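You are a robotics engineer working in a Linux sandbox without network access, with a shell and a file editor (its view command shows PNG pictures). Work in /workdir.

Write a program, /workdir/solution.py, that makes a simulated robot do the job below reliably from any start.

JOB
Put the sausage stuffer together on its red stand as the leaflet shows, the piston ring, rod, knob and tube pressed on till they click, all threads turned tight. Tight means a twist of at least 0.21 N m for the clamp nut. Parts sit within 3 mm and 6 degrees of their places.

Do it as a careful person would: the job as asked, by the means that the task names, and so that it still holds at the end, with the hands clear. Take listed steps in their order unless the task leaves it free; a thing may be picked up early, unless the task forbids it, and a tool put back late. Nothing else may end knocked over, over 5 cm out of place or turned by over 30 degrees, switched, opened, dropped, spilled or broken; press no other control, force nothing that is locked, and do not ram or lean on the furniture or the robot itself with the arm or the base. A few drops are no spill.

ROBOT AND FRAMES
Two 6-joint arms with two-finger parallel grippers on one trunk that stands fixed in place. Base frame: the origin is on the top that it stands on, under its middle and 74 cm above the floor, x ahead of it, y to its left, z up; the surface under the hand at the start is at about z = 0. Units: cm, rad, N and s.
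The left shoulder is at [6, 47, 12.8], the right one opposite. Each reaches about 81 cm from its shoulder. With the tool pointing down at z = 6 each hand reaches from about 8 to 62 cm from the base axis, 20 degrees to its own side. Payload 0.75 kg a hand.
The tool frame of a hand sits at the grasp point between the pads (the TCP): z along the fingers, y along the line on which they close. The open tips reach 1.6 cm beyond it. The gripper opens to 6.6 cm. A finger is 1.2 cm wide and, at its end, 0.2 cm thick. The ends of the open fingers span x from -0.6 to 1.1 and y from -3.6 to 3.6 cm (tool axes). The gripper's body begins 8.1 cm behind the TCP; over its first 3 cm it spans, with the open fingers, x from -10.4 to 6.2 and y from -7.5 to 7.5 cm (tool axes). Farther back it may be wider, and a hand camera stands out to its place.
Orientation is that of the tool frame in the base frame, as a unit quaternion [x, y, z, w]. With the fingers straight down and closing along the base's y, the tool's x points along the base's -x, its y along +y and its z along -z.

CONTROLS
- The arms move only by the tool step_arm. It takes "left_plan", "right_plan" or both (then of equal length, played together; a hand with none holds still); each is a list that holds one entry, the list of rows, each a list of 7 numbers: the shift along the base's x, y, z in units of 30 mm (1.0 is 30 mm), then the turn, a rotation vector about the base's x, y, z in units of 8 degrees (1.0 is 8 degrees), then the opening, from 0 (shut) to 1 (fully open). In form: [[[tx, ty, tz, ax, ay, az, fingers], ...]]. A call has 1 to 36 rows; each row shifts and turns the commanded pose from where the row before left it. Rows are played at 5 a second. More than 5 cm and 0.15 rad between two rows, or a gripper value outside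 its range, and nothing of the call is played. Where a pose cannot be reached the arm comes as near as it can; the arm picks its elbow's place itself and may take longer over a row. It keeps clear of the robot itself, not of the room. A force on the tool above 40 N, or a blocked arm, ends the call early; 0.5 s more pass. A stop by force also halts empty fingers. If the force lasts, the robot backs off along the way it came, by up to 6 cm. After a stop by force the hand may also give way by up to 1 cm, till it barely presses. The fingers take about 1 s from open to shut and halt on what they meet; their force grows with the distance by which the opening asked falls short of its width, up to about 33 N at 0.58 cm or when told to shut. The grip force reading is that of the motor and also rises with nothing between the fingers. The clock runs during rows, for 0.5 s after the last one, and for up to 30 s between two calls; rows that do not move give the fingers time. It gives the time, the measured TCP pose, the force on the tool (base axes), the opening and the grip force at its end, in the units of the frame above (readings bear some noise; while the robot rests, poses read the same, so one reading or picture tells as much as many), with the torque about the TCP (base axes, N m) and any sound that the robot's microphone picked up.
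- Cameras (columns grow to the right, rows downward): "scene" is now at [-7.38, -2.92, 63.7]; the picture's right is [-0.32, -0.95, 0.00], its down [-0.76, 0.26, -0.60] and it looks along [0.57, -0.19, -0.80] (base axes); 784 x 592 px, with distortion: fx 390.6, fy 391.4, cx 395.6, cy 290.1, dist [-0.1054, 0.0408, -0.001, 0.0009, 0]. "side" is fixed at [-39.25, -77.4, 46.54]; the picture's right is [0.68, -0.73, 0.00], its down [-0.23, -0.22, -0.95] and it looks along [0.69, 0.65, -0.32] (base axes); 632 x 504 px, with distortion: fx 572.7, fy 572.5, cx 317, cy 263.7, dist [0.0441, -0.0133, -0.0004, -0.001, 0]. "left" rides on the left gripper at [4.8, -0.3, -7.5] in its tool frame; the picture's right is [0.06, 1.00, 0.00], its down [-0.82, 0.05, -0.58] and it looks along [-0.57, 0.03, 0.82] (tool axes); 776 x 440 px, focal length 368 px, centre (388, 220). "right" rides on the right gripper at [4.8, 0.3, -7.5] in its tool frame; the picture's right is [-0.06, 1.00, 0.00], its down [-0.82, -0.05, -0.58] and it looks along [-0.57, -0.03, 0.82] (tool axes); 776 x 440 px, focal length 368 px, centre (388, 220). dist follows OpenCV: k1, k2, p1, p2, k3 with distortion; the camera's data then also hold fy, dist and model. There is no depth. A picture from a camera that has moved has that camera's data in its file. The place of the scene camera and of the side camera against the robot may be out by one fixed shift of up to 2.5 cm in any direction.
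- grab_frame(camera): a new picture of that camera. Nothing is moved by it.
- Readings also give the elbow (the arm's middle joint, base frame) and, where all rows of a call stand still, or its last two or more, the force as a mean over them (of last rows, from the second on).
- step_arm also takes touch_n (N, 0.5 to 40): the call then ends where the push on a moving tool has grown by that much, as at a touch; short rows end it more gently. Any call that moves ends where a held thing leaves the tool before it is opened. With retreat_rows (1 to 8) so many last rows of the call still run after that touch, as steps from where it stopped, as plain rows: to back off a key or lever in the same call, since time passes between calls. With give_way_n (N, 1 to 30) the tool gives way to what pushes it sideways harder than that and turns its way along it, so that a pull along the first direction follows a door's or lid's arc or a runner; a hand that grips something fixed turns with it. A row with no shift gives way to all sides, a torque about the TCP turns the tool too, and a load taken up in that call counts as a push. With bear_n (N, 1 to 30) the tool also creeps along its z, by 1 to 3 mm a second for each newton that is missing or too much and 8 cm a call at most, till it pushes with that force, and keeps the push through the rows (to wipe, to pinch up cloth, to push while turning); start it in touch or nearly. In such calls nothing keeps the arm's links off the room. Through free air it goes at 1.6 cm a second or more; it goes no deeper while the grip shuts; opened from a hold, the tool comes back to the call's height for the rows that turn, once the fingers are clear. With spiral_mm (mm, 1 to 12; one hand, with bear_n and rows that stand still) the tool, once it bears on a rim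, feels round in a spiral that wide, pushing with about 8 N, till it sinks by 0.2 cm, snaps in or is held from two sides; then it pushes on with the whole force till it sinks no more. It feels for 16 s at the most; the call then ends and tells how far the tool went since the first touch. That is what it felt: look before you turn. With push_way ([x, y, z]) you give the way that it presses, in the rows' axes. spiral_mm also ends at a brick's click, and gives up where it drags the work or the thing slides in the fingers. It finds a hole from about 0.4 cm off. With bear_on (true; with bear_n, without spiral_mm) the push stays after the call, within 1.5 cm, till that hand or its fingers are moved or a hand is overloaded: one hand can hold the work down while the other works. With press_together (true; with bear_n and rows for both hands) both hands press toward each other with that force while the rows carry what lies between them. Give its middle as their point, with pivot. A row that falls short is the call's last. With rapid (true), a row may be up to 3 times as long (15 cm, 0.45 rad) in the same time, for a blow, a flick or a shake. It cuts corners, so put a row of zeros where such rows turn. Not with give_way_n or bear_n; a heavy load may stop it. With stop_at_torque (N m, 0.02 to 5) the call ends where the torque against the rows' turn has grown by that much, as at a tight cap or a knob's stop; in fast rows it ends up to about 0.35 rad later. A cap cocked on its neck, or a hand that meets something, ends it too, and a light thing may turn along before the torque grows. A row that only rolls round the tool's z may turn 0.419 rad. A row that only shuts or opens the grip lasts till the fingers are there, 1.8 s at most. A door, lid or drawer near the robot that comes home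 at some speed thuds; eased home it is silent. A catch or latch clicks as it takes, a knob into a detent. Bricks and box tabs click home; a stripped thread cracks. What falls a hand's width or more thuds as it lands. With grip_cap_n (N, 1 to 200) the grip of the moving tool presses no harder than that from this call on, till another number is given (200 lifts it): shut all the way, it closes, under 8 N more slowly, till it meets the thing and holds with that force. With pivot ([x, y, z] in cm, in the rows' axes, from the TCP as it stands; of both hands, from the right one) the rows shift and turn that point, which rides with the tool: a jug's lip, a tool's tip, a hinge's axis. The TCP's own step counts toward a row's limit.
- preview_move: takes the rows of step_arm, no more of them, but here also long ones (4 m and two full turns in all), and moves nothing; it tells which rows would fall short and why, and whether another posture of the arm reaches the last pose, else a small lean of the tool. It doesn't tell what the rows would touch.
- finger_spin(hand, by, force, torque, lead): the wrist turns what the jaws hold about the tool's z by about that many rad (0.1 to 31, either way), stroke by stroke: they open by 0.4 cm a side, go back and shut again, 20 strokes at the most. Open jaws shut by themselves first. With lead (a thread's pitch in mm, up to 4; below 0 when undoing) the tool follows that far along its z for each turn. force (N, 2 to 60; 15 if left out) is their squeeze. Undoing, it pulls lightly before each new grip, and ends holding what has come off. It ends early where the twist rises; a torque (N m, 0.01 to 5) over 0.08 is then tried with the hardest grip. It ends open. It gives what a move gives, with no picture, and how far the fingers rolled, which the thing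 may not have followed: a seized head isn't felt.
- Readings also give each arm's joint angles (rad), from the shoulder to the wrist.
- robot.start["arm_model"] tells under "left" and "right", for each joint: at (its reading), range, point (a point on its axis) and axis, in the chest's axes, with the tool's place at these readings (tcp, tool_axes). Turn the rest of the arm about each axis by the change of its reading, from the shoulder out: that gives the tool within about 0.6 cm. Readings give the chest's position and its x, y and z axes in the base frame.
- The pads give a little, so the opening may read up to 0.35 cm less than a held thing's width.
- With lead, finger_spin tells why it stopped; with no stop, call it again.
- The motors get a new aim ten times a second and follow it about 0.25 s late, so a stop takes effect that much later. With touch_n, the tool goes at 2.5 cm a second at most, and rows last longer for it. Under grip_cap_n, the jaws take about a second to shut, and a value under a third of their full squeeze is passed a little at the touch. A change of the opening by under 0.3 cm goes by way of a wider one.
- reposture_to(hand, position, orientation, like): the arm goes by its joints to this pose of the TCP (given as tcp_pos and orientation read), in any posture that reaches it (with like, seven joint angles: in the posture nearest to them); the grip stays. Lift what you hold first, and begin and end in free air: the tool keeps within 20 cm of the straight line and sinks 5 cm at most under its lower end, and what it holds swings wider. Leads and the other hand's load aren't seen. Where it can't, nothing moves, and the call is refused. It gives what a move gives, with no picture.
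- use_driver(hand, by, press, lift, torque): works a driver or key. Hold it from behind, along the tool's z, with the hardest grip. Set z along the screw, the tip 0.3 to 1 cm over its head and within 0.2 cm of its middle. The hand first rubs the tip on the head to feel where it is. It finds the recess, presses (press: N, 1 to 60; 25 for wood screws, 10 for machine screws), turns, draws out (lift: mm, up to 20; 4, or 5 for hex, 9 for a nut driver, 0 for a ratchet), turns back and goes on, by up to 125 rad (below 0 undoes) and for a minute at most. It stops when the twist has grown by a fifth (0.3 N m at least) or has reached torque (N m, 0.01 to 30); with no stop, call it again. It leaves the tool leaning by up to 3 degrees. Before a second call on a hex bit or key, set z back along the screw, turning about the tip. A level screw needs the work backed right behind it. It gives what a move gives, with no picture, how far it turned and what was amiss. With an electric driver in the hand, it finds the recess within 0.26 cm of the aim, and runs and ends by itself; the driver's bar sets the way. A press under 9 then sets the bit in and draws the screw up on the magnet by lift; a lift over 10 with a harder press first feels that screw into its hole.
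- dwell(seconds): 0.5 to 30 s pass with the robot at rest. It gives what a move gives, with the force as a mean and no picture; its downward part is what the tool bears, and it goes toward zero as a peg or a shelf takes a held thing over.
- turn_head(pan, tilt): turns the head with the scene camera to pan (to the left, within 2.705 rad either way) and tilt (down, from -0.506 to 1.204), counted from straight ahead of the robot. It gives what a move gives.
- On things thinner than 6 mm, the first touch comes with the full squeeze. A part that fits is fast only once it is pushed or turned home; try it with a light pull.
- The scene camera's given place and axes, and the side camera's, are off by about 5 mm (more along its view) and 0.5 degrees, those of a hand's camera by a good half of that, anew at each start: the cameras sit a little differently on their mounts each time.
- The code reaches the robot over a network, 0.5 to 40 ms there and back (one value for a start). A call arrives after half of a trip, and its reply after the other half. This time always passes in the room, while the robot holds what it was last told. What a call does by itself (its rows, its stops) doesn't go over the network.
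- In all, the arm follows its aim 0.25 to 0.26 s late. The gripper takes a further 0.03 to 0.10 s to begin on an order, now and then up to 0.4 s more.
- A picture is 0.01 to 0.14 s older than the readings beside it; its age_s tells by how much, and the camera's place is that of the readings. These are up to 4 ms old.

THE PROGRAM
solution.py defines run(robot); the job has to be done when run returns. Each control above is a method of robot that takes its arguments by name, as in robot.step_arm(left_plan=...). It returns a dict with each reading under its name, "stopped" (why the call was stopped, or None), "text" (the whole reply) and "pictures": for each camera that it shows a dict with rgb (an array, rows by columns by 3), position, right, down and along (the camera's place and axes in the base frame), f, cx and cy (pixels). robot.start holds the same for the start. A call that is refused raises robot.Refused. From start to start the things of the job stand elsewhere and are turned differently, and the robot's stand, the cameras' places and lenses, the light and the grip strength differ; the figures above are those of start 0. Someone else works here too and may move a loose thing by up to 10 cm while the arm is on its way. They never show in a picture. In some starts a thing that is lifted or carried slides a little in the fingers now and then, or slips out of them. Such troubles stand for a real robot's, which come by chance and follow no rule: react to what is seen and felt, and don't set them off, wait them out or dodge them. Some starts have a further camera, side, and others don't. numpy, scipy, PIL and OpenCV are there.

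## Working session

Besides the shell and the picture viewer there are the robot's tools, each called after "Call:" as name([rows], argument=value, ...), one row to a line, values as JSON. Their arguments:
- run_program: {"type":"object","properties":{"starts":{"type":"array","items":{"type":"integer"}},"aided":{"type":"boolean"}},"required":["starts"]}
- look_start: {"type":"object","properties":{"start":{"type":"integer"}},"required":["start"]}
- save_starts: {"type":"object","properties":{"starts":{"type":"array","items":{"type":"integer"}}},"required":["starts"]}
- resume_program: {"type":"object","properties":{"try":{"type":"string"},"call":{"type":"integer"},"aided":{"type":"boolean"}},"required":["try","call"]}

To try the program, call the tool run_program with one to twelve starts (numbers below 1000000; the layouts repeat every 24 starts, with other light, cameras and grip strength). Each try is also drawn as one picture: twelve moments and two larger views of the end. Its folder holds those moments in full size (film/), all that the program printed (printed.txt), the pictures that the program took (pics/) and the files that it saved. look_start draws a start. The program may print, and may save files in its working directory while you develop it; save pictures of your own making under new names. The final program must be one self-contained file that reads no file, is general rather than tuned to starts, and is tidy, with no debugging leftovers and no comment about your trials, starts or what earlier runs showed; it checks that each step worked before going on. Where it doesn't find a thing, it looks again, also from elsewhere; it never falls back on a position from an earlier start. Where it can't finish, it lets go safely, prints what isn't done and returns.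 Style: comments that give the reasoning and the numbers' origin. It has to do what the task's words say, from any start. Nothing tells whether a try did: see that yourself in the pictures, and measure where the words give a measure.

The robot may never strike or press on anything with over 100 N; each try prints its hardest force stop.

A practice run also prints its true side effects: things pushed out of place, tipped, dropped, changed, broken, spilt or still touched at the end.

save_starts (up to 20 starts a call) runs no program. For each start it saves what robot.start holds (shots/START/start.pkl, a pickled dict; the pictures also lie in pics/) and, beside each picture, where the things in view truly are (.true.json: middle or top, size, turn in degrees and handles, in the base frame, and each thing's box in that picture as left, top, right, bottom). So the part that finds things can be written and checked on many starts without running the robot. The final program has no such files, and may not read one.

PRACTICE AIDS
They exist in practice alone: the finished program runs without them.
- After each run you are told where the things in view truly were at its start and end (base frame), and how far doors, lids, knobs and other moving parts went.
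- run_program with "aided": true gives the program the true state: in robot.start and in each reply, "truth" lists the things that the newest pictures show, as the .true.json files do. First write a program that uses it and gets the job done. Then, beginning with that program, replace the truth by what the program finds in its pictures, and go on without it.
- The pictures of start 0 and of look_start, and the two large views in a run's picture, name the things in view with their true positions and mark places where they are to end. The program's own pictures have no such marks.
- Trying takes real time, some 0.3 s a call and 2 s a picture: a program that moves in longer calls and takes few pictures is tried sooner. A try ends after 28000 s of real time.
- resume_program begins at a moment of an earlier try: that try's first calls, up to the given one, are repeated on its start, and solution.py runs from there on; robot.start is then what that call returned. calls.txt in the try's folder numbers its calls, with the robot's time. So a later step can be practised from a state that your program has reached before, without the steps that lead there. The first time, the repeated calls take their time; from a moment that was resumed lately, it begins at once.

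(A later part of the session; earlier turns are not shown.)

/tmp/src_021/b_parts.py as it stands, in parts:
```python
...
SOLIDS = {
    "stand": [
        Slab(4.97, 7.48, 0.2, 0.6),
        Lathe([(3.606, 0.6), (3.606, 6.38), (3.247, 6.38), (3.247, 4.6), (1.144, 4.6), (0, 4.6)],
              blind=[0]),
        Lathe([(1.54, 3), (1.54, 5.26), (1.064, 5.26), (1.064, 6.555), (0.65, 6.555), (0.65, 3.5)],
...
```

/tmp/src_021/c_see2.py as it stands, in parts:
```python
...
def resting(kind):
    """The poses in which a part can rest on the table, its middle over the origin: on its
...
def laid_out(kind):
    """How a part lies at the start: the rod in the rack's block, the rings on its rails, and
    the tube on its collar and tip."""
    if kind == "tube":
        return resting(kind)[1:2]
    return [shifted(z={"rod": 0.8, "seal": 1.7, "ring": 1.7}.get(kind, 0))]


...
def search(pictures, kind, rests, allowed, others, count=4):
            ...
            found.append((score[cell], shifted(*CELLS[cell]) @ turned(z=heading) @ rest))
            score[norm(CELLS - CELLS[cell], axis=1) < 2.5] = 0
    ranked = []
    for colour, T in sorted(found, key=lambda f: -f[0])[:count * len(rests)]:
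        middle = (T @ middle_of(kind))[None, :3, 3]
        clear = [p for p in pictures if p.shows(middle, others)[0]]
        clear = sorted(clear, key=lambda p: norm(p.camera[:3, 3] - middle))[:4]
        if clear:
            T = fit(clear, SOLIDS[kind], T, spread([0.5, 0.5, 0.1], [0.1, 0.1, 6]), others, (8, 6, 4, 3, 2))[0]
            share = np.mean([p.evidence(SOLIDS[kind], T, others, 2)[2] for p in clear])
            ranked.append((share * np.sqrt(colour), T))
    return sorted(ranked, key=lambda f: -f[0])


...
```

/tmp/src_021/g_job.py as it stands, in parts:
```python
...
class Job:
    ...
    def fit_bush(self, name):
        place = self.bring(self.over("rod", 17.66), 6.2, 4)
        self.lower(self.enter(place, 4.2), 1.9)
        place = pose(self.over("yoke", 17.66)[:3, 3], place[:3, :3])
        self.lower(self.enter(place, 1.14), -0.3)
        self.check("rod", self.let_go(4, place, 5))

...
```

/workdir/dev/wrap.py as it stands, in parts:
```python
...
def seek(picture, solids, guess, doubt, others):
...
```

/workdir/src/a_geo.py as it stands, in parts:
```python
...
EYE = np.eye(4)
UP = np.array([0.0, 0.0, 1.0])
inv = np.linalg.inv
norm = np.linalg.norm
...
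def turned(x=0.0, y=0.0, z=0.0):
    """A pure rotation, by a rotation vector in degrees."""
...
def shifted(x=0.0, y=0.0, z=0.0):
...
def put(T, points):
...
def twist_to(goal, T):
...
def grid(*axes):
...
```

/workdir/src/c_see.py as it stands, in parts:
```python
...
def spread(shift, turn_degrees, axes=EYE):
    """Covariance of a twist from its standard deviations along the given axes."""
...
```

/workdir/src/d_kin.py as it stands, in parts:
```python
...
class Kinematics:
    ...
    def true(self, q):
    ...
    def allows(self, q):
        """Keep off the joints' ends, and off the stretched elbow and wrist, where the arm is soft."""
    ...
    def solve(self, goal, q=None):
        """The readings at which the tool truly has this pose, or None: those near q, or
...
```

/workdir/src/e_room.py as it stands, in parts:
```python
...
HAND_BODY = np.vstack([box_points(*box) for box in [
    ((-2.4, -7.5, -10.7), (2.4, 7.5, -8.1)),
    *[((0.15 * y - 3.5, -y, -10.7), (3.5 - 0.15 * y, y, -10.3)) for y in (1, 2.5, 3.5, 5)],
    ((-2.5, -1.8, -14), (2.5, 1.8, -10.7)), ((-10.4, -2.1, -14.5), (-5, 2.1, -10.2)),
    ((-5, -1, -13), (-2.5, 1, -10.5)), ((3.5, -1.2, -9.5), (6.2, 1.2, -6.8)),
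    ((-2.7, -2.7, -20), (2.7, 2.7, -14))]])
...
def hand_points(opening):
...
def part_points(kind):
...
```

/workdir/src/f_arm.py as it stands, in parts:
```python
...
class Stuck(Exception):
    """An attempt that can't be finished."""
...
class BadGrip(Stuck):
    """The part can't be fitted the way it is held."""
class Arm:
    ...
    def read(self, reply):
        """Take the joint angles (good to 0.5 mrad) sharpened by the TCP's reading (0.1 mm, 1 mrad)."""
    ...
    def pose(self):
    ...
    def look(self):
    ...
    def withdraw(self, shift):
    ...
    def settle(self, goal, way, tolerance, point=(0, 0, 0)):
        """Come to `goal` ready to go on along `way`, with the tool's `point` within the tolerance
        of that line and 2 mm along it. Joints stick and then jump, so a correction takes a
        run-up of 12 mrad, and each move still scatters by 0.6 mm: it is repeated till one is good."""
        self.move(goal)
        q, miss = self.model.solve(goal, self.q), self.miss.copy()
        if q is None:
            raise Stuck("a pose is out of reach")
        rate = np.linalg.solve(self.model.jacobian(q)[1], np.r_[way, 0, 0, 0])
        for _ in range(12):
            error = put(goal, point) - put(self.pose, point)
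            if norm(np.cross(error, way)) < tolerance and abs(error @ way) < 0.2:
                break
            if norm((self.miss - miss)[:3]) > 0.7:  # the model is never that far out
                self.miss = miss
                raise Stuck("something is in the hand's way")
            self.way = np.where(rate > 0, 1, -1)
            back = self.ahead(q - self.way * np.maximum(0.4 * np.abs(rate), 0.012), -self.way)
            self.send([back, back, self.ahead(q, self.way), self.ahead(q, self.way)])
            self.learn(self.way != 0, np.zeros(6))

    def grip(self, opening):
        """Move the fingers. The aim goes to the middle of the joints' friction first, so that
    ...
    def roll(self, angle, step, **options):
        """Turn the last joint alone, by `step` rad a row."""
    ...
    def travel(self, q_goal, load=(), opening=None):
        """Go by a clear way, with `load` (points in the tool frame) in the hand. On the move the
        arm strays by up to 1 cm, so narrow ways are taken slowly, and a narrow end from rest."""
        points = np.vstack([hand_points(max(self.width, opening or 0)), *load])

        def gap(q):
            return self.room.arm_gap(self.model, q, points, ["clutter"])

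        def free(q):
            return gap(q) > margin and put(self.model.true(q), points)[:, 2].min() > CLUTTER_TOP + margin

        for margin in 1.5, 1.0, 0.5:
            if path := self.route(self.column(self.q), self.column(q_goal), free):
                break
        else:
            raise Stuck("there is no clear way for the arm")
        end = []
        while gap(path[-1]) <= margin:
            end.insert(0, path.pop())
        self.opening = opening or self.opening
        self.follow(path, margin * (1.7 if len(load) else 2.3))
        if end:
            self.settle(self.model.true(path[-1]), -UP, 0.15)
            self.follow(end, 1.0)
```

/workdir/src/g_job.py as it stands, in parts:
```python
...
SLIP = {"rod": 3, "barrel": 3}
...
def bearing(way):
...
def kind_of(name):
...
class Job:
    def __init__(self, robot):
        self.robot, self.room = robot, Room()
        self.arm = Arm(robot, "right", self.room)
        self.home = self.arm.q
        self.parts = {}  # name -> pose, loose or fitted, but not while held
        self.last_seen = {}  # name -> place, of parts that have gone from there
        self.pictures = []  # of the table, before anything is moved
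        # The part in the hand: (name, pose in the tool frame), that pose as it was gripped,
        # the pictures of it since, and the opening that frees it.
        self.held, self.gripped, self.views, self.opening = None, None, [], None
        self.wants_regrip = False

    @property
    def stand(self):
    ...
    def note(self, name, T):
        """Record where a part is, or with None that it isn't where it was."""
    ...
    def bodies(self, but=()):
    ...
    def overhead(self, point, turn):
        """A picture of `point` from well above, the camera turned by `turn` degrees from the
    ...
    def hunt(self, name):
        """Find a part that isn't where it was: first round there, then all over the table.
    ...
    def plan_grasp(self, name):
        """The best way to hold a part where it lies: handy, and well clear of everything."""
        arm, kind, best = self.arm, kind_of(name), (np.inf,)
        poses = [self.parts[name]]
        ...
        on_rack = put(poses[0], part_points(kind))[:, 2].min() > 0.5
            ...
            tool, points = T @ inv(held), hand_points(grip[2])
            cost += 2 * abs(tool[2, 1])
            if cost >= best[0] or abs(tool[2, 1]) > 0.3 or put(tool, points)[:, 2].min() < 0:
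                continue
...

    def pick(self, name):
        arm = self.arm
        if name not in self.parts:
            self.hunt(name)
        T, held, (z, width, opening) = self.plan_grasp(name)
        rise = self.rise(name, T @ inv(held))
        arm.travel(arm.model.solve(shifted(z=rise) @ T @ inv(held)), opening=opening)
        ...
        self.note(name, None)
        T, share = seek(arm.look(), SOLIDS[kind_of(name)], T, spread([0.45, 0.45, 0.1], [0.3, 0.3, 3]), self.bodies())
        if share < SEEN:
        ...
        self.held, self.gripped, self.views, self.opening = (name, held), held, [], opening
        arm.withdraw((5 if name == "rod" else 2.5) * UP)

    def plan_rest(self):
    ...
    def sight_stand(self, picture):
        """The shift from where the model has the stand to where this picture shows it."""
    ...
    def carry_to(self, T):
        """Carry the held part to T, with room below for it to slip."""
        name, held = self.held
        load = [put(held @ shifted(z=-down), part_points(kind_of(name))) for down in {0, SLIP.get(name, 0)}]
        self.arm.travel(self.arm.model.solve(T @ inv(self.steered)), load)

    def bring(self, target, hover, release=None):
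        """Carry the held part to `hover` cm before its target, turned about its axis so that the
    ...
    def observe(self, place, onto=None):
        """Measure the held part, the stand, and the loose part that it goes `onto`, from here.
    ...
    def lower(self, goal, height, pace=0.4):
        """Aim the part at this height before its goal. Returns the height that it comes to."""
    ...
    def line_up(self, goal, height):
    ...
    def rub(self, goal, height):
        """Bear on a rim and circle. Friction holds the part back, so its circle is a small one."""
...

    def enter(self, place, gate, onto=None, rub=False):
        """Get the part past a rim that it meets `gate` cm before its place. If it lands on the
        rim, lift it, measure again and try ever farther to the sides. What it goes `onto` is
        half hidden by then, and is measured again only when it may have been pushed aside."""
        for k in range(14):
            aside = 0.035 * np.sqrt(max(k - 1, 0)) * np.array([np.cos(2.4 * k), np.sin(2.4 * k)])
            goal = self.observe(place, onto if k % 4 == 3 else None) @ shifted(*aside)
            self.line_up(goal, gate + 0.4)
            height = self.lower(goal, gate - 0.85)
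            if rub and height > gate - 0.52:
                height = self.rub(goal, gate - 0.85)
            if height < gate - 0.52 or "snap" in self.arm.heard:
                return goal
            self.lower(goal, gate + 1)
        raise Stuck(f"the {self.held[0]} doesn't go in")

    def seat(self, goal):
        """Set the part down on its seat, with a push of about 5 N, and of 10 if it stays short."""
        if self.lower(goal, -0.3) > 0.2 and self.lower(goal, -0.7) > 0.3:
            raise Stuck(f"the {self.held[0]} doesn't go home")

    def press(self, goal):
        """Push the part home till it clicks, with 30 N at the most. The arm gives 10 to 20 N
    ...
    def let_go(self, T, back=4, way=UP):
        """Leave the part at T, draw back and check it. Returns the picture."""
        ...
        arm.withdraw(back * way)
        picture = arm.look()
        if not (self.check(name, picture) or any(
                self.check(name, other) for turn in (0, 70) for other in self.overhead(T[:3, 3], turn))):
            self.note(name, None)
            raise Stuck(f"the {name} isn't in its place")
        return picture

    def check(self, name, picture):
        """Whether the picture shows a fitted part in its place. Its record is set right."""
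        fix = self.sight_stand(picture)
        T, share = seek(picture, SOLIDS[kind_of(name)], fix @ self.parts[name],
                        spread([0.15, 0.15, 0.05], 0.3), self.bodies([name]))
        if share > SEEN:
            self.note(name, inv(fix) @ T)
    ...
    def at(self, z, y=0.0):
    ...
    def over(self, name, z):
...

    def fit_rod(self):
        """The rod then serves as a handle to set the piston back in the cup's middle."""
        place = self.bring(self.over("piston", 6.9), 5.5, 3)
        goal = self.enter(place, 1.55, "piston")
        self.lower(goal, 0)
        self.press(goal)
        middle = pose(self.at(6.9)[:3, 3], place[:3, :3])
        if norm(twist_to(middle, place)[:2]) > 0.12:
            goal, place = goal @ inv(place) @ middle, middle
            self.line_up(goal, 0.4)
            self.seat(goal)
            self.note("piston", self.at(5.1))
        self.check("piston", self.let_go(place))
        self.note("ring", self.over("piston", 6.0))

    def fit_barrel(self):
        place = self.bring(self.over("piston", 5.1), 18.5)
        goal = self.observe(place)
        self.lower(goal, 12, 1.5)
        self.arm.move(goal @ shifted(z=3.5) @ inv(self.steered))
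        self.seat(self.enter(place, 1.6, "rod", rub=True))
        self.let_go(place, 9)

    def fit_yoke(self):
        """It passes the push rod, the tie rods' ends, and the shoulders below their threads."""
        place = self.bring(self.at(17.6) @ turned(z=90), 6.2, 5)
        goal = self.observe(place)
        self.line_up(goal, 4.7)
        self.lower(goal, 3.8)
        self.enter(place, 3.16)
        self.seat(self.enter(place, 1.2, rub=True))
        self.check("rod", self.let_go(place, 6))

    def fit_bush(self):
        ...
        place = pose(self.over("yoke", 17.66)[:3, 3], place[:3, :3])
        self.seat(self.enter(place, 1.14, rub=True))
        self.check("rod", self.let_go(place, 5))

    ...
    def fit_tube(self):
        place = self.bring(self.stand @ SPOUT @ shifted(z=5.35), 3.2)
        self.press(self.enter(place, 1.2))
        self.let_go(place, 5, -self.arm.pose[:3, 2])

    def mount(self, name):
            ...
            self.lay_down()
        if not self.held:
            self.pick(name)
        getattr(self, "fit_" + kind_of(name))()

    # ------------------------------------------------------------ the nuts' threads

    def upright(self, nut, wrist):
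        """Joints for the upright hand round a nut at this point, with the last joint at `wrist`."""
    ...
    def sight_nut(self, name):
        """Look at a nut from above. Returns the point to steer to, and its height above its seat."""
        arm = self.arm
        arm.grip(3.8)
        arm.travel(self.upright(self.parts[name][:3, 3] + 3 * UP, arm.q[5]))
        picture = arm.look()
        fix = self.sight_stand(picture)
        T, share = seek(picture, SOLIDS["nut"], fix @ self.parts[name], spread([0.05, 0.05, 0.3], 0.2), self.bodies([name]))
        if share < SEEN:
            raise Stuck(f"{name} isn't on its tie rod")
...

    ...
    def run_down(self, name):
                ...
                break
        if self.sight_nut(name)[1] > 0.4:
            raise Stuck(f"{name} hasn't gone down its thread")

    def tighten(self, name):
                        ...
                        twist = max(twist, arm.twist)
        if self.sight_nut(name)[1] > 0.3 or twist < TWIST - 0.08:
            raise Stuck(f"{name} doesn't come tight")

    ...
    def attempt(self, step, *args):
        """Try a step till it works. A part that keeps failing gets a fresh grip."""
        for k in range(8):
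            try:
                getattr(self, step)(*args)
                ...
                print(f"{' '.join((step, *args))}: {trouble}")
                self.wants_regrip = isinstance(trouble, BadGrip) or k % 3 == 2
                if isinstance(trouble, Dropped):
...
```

```bash
cd /workdir && cp -r src src_024 && python - <<'EOF'
import re
def sub(path, old, new, count=1):
    s = open(path).read()
    assert s.count(old) >= 1, (path, old)
    assert count != 1 or s.count(old) == 1, ("many", path, old)
    open(path, "w").write(s.replace(old, new))
G, F, C = "src/g_job.py", "src/f_arm.py", "src/c_see2.py"
# 1 fixed height
sub(C, '{"rod": 0.8, "seal": 1.7, "ring": 1.7}', '{"rod": 0.8, "seal": 1.75, "ring": 1.75}')
sub(C, 'spread([0.5, 0.5, 0.1], [0.1, 0.1, 6])', 'spread([0.5, 0.5, 0.01], [0.1, 0.1, 6])')
sub(G, 'spread([0.45, 0.45, 0.1], [0.3, 0.3, 3])', 'spread([0.45, 0.45, 0.01], [0.3, 0.3, 3])')
# 2 failed grasps
sub(G, '''        self.wants_regrip = False
''', '''        self.wants_regrip = False
        self.failed_grasps = []  # tool poses, since the last one that worked
''')
sub(G, '''            cost += 2 * abs(tool[2, 1])
''', '''            cost += 2 * abs(tool[2, 1]) + 2 * sum(norm(twist_to(tool, failed) / [2, 2, 2, 0.5, 0.5, 0.5]) < 1
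                                                  for failed in self.failed_grasps)
''')
sub(G, '''    def pick(self, name):
        arm = self.arm
        if name not in self.parts:
            self.hunt(name)
        T, held, (z, width, opening) = self.plan_grasp(name)
''', '''    def pick(self, name, lift=2.5):
        arm = self.arm
        if name not in self.parts:
            self.hunt(name)
        T, held, (z, width, opening) = self.plan_grasp(name)
        self.failed_grasps.append(T @ inv(held))
''')
sub(G, '''        arm.withdraw((5 if name == "rod" else 2.5) * UP)
''', '''        self.failed_grasps = []
        arm.withdraw(lift * UP)
''')
# 3, 4, 8 enter
sub(G, '''    def enter(self, place, gate, onto=None, rub=False):
        """Get the part past a rim that it meets `gate` cm before its place. If it lands on the
        rim, lift it, measure again and try ever farther to the sides. What it goes `onto` is
        half hidden by then, and is measured again only when it may have been pushed aside."""
        for k in range(14):
            aside = 0.035 * np.sqrt(max(k - 1, 0)) * np.array([np.cos(2.4 * k), np.sin(2.4 * k)])
            goal = self.observe(place, onto if k % 4 == 3 else None) @ shifted(*aside)
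            self.line_up(goal, gate + 0.4)
            height = self.lower(goal, gate - 0.85)
            if rub and height > gate - 0.52:
                height = self.rub(goal, gate - 0.85)
            if height < gate - 0.52 or "snap" in self.arm.heard:
                return goal
            self.lower(goal, gate + 1)
        raise Stuck(f"the {self.held[0]} doesn't go in")
''', '''    def enter(self, place, gate, onto=None, tries=12):
        """Get the part past a rim that it meets `gate` cm before its place. If it lands on the
        rim, rub it about; then lift it, measure again and try ever farther to the sides.
        A loose part that it goes `onto` would be dragged by rubbing. That part is half hidden
        by now, so it is measured again only when it may have been pushed aside."""
        passed = max(gate - 0.52, 0.38)  # a snap fit begins to bind at 0.25
        for k in range(tries):
            aside = 0.035 * np.sqrt(max(k - 1, 0)) * np.array([np.cos(2.4 * k), np.sin(2.4 * k)])
            goal = self.observe(place, onto if k % 3 == 2 else None) @ shifted(*aside)
            self.line_up(goal, gate + 0.4)
            height = self.lower(goal, gate - 0.85)
            if height > passed and not onto:
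                height = self.rub(goal, gate - 0.85)
            if height < passed or "snap" in self.arm.heard:
                return goal
            self.lower(goal, gate + 1)
        raise BadGrip(f"the {self.held[0]} doesn't go in")
''')
sub(G, '''            raise Stuck(f"the {self.held[0]} doesn't go home")''', '''            raise BadGrip(f"the {self.held[0]} doesn't go home")''')
sub(G, 'self.enter(place, 1.2, rub=True)', 'self.enter(place, 1.2)')
sub(G, 'self.enter(place, 1.14, rub=True)', 'self.enter(place, 1.14)')
sub(G, 'self.enter(place, 1.6, "rod", rub=True)', 'self.enter(place, 1.6, "piston", tries=2)')
sub(G, 'isinstance(trouble, BadGrip) or k % 3 == 2', 'isinstance(trouble, BadGrip) or k % 2 == 1')
sub(G, 'for k in range(8):\n            try:', 'for k in range(10):\n            try:')
# 6 centre piston
sub(G, '''    def fit_rod(self):
        """The rod then serves as a handle to set the piston back in the cup's middle."""
        place = self.bring(self.over("piston", 6.9), 5.5, 3)
        goal = self.enter(place, 1.55, "piston")
        self.lower(goal, 0)
        self.press(goal)
        middle = pose(self.at(6.9)[:3, 3], place[:3, :3])
        if norm(twist_to(middle, place)[:2]) > 0.12:
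            goal, place = goal @ inv(place) @ middle, middle
            self.line_up(goal, 0.4)
            self.seat(goal)
            self.note("piston", self.at(5.1))
        self.check("piston", self.let_go(place))
        self.note("ring", self.over("piston", 6.0))

    def fit_barrel(self):
''', '''    def fit_rod(self):
        place = self.bring(self.over("piston", 6.9), 5.5, 3)
        goal = self.enter(place, 1.55, "piston")
        self.lower(goal, 0)
        self.press(goal)
        self.let_go(place)

    def centre_piston(self):
        """The barrel has 1 mm of play round the piston and 2.5 mm in the cup, so the piston has
        to be in the cup's middle. The rod serves as a handle to set it there."""
        for tries_left in range(4, -1, -1):
            self.confirm("piston", doubt=0.3)
            self.note("ring", self.over("piston", 6.0))
            self.note("rod", self.over("piston", 6.9))
            if norm(twist_to(self.stand, self.parts["piston"])[:2]) < 0.15 or not tries_left:
                return
            self.pick("rod", 0.4)
            try:
                goal = self.observe(self.at(6.9))
                self.line_up(goal, 0.4)
                self.seat(goal)
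            finally:
                self.note("piston", self.at(5.1))
                self.let_go(self.at(6.9))

    def fit_barrel(self):
        """A landing on the ring drags the piston aside, so it isn't tried for long."""
''')
sub(G, '''        if not self.held:
            self.pick(name)
        getattr''', '''        if not self.held:
            if name == "barrel":
                self.centre_piston()
            self.pick(name, 5 if name == "rod" else 2.5)  # the rod stands deep in its block
        getattr''')
sub(G, '''        picture = arm.look()
        if not (self.check(name, picture) or any(
                self.check(name, other) for turn in (0, 70) for other in self.overhead(T[:3, 3], turn))):
            self.note(name, None)
            raise Stuck(f"the {name} isn't in its place")
        return picture

    def check(self, name, picture):
        """Whether the picture shows a fitted part in its place. Its record is set right."""
        fix = self.sight_stand(picture)
        T, share = seek(picture, SOLIDS[kind_of(name)], fix @ self.parts[name],
                        spread([0.15, 0.15, 0.05], 0.3), self.bodies([name]))
''', '''        try:
            return self.confirm(name)
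        except Stuck:
            self.note(name, None)
            raise

    def confirm(self, name, doubt=0.15):
        """A picture that shows a fitted part in its place: from here, or else from above."""
        for turn in None, 0, 70, -70:
            for picture in [self.arm.look()] if turn is None else self.overhead(self.parts[name][:3, 3], turn):
                if self.check(name, picture, doubt):
                    return picture
        raise Stuck(f"the {name} isn't in its place")

    def check(self, name, picture, doubt=0.15):
        """Whether the picture shows a fitted part in its place. Its record is set right."""
        fix = self.sight_stand(picture)
        T, share = seek(picture, SOLIDS[kind_of(name)], fix @ self.parts[name],
                        spread([doubt, doubt, 0.05], 0.3), self.bodies([name]))
''')
# 9 nuts
sub(G, '''        arm.grip(3.8)
        arm.settle(arm.model.true(self.upright(nut + 0.15 * UP, arm.q[5])), -UP, 0.15)
        arm.grip(3.8)
        arm.roll(2.8 - angle - arm.aim[5], 0.4)  # the wrist ends at 3.1 rad
        arm.grip(0)
''', '''        arm.grip(3.8)
        arm.roll(2.8 - angle - arm.aim[5], 0.4)  # the wrist ends at 3.1 rad
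        arm.settle(arm.model.true(self.upright(nut + 0.15 * UP, arm.q[5])), -UP, 0.15)
        arm.grip(0)
''')
sub(G, 'if self.sight_nut(name)[1] > 0.4:', 'if self.sight_nut(name)[1] > 0.55:')
sub(G, 'if self.sight_nut(name)[1] > 0.3 or', 'if self.sight_nut(name)[1] > 0.5 or')
sub(F, 'for _ in range(12):', 'for _ in range(10):')
EOF
grep -n "def plan_rest" -A 22 src/g_job.py; grep -n "def travel" -A 28 src/f_arm.py | head -5; cat dev/state.py
```

```text
268:    def plan_rest(self):
269-        """A free place on the table for the held part, from which it can be picked up as needed:
270-        upright if the hand allows, else with its top towards the arm."""
271-        arm, held, kind = self.arm, self.steered, kind_of(self.held[0])
272-        points, shoulder = hand_points(self.opening), arm.model.points[0]
273-        spots = grid(np.arange(14, 46, 3), np.arange(-36, 4, 3), [0])
274-        spots = spots[np.argsort(np.abs(norm(spots - shoulder, axis=1) - 42))]  # the handiest reach
275-        for rest in resting(kind)[kind == "tube":] + [EYE]:
276-            rest = min((rest @ turned(z=spin) for spin in range(0, 360, 3)), key=lambda R: (R @ inv(held))[2, 2])
277-            if put(rest @ inv(held), points)[:, 2].min() < -0.1:
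278-                continue
279-            room = min(4, put(rest @ inv(held), HAND_BODY)[:, 2].min() - 0.2)
280-            for spot, turn in itertools.product(spots, (180, 135, 225, 90, 270, 0)):
281-                T = shifted(*spot) @ turned(z=bearing(spot - shoulder) + turn) @ rest
282-                if self.room.gap(put(T, part_points(kind))) < 3:
283-                    continue
284-                low, high = (arm.model.solve(shifted(z=z) @ T @ inv(held)) for z in (0, 4))
285-                if low is not None and high is not None and self.room.arm_gap(arm.model, low, points, ["clutter"]) > room:
286-                    return T
287-        return None
288-
289-    def lay_down(self):
290-        """Put the held part on the table, if the way it is held allows that."""
226:    def travel(self, q_goal, load=(), opening=None):
227-        """Go by a clear way, with `load` (points in the tool frame) in the hand. On the move the
228-        arm strays by up to 1 cm, so narrow ways are taken slowly, and a narrow end from rest."""
229-        points = np.vstack([hand_points(max(self.width, opening or 0)), *load])
230-
# state.py: load a saved Job state offline
exec(open('/workdir/dev/lib.py').read())
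class U(pickle.Unpickler):
    def persistent_load(s,k): return None if k=='robot' else globals()[k]
def state(run,k):
    n,step,d=U(open(f'/workdir/runs/{run}/state{k}.pkl','rb')).load()
    j=Job.__new__(Job);j.__dict__=d;return j
```

```bash
cd /workdir && python - <<'EOF'
def sub(path, old, new):
    s = open(path).read()
    assert s.count(old) == 1, (s.count(old), path, old)
    open(path, "w").write(s.replace(old, new))
G, F = "src/g_job.py", "src/f_arm.py"
sub(G, '''        spots = grid(np.arange(14, 46, 3), np.arange(-36, 4, 3), [0])
        spots = spots[np.argsort(np.abs(norm(spots - shoulder, axis=1) - 42))]  # the handiest reach
        for rest in resting(kind)[kind == "tube":] + [EYE]:
            rest = min((rest @ turned(z=spin) for spin in range(0, 360, 3)), key=lambda R: (R @ inv(held))[2, 2])
            if put(rest @ inv(held), points)[:, 2].min() < -0.1:
                continue
            room = min(4, put(rest @ inv(held), HAND_BODY)[:, 2].min() - 0.2)
            for spot, turn in itertools.product(spots, (180, 135, 225, 90, 270, 0)):
                T = shifted(*spot) @ turned(z=bearing(spot - shoulder) + turn) @ rest
                if self.room.gap(put(T, part_points(kind))) < 3:
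                    continue
''', '''        spots = grid(np.arange(12, 46, 2), np.arange(-42, 6, 2), [0])
        spots = spots[np.argsort(np.abs(norm(spots - shoulder, axis=1) - 42))]  # the handiest reach
        for rest, margin in itertools.product(resting(kind)[kind == "tube":] + [EYE], (4, 2.5, 1.5)):
            rest = min((rest @ turned(z=spin) for spin in range(0, 360, 3)), key=lambda R: (R @ inv(held))[2, 2])
            if put(rest @ inv(held), points)[:, 2].min() < -0.1:
                continue
            room = min(margin, put(rest @ inv(held), HAND_BODY)[:, 2].min() - 0.2)
            for spot, turn in itertools.product(spots, (180, 135, 225, 90, 270, 0)):
                T = shifted(*spot) @ turned(z=bearing(spot - shoulder) + turn) @ rest
                if self.room.gap(put(T, body)) < 0.5 * margin + 1:
                    continue
''')
sub(G, '''        points, shoulder = hand_points(self.opening), arm.model.points[0]
''', '''        points, body, shoulder = hand_points(self.opening), part_points(kind), arm.model.points[0]
''')
sub(G, '''        """Carry the held part to T, with room below for it to slip."""
        name, held = self.held
        load = [put(held @ shifted(z=-down), part_points(kind_of(name))) for down in {0, SLIP.get(name, 0)}]
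        self.arm.travel(self.arm.model.solve(T @ inv(self.steered)), load)
''', '''        """Carry the held part to T, with room below for it to slip wherever the reach allows."""
        name, held = self.held
        body, slip = part_points(kind_of(name)), SLIP.get(name, 0)
        loads = [put(held, np.vstack([body, body - down * UP])) for down in (slip, slip / 2)] if slip else []
        self.arm.travel(self.arm.model.solve(T @ inv(self.steered)), [*loads, put(held, body)])
''')
sub(F, '''    def travel(self, q_goal, load=(), opening=None):
        """Go by a clear way, with `load` (points in the tool frame) in the hand. On the move the
        arm strays by up to 1 cm, so narrow ways are taken slowly, and a narrow end from rest."""
        points = np.vstack([hand_points(max(self.width, opening or 0)), *load])

''', '''    def travel(self, q_goal, loads=(np.zeros((0, 3)),), opening=None):
        """Go by a clear way, with the first of `loads` (points in the tool frame) for which there
        is one. On the move the arm strays by up to 1 cm, so narrow ways are taken slowly, and a
        narrow end from rest."""
''')
sub(F, '''        for margin in 1.5, 1.0, 0.5:
            if path :=''', '''        for load, margin in itertools.product(loads, (1.5, 1.0, 0.5)):
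            points = np.vstack([hand_points(max(self.width, opening or 0)), load])
            if path :=''')
EOF
sed -n 222,256p src/f_arm.py; ./build.sh
```

```text
            for k in todo:
                heapq.heappush(queue, (costs[k] + rest[k], costs[k], way + [k]))
        return None

    def travel(self, q_goal, loads=(np.zeros((0, 3)),), opening=None):
        """Go by a clear way, with the first of `loads` (points in the tool frame) for which there
        is one. On the move the arm strays by up to 1 cm, so narrow ways are taken slowly, and a
        narrow end from rest."""
        def gap(q):
            return self.room.arm_gap(self.model, q, points, ["clutter"])

        def free(q):
            return gap(q) > margin and put(self.model.true(q), points)[:, 2].min() > CLUTTER_TOP + margin

        for load, margin in itertools.product(loads, (1.5, 1.0, 0.5)):
            points = np.vstack([hand_points(max(self.width, opening or 0)), load])
            if path := self.route(self.column(self.q), self.column(q_goal), free):
                break
        else:
            raise Stuck("there is no clear way for the arm")
        end = []
        while gap(path[-1]) <= margin:
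            end.insert(0, path.pop())
        self.opening = opening or self.opening
        self.follow(path, margin * (1.7 if len(load) else 2.3))
        if end:
            self.settle(self.model.true(path[-1]), -UP, 0.15)
            self.follow(end, 1.0)


built
```

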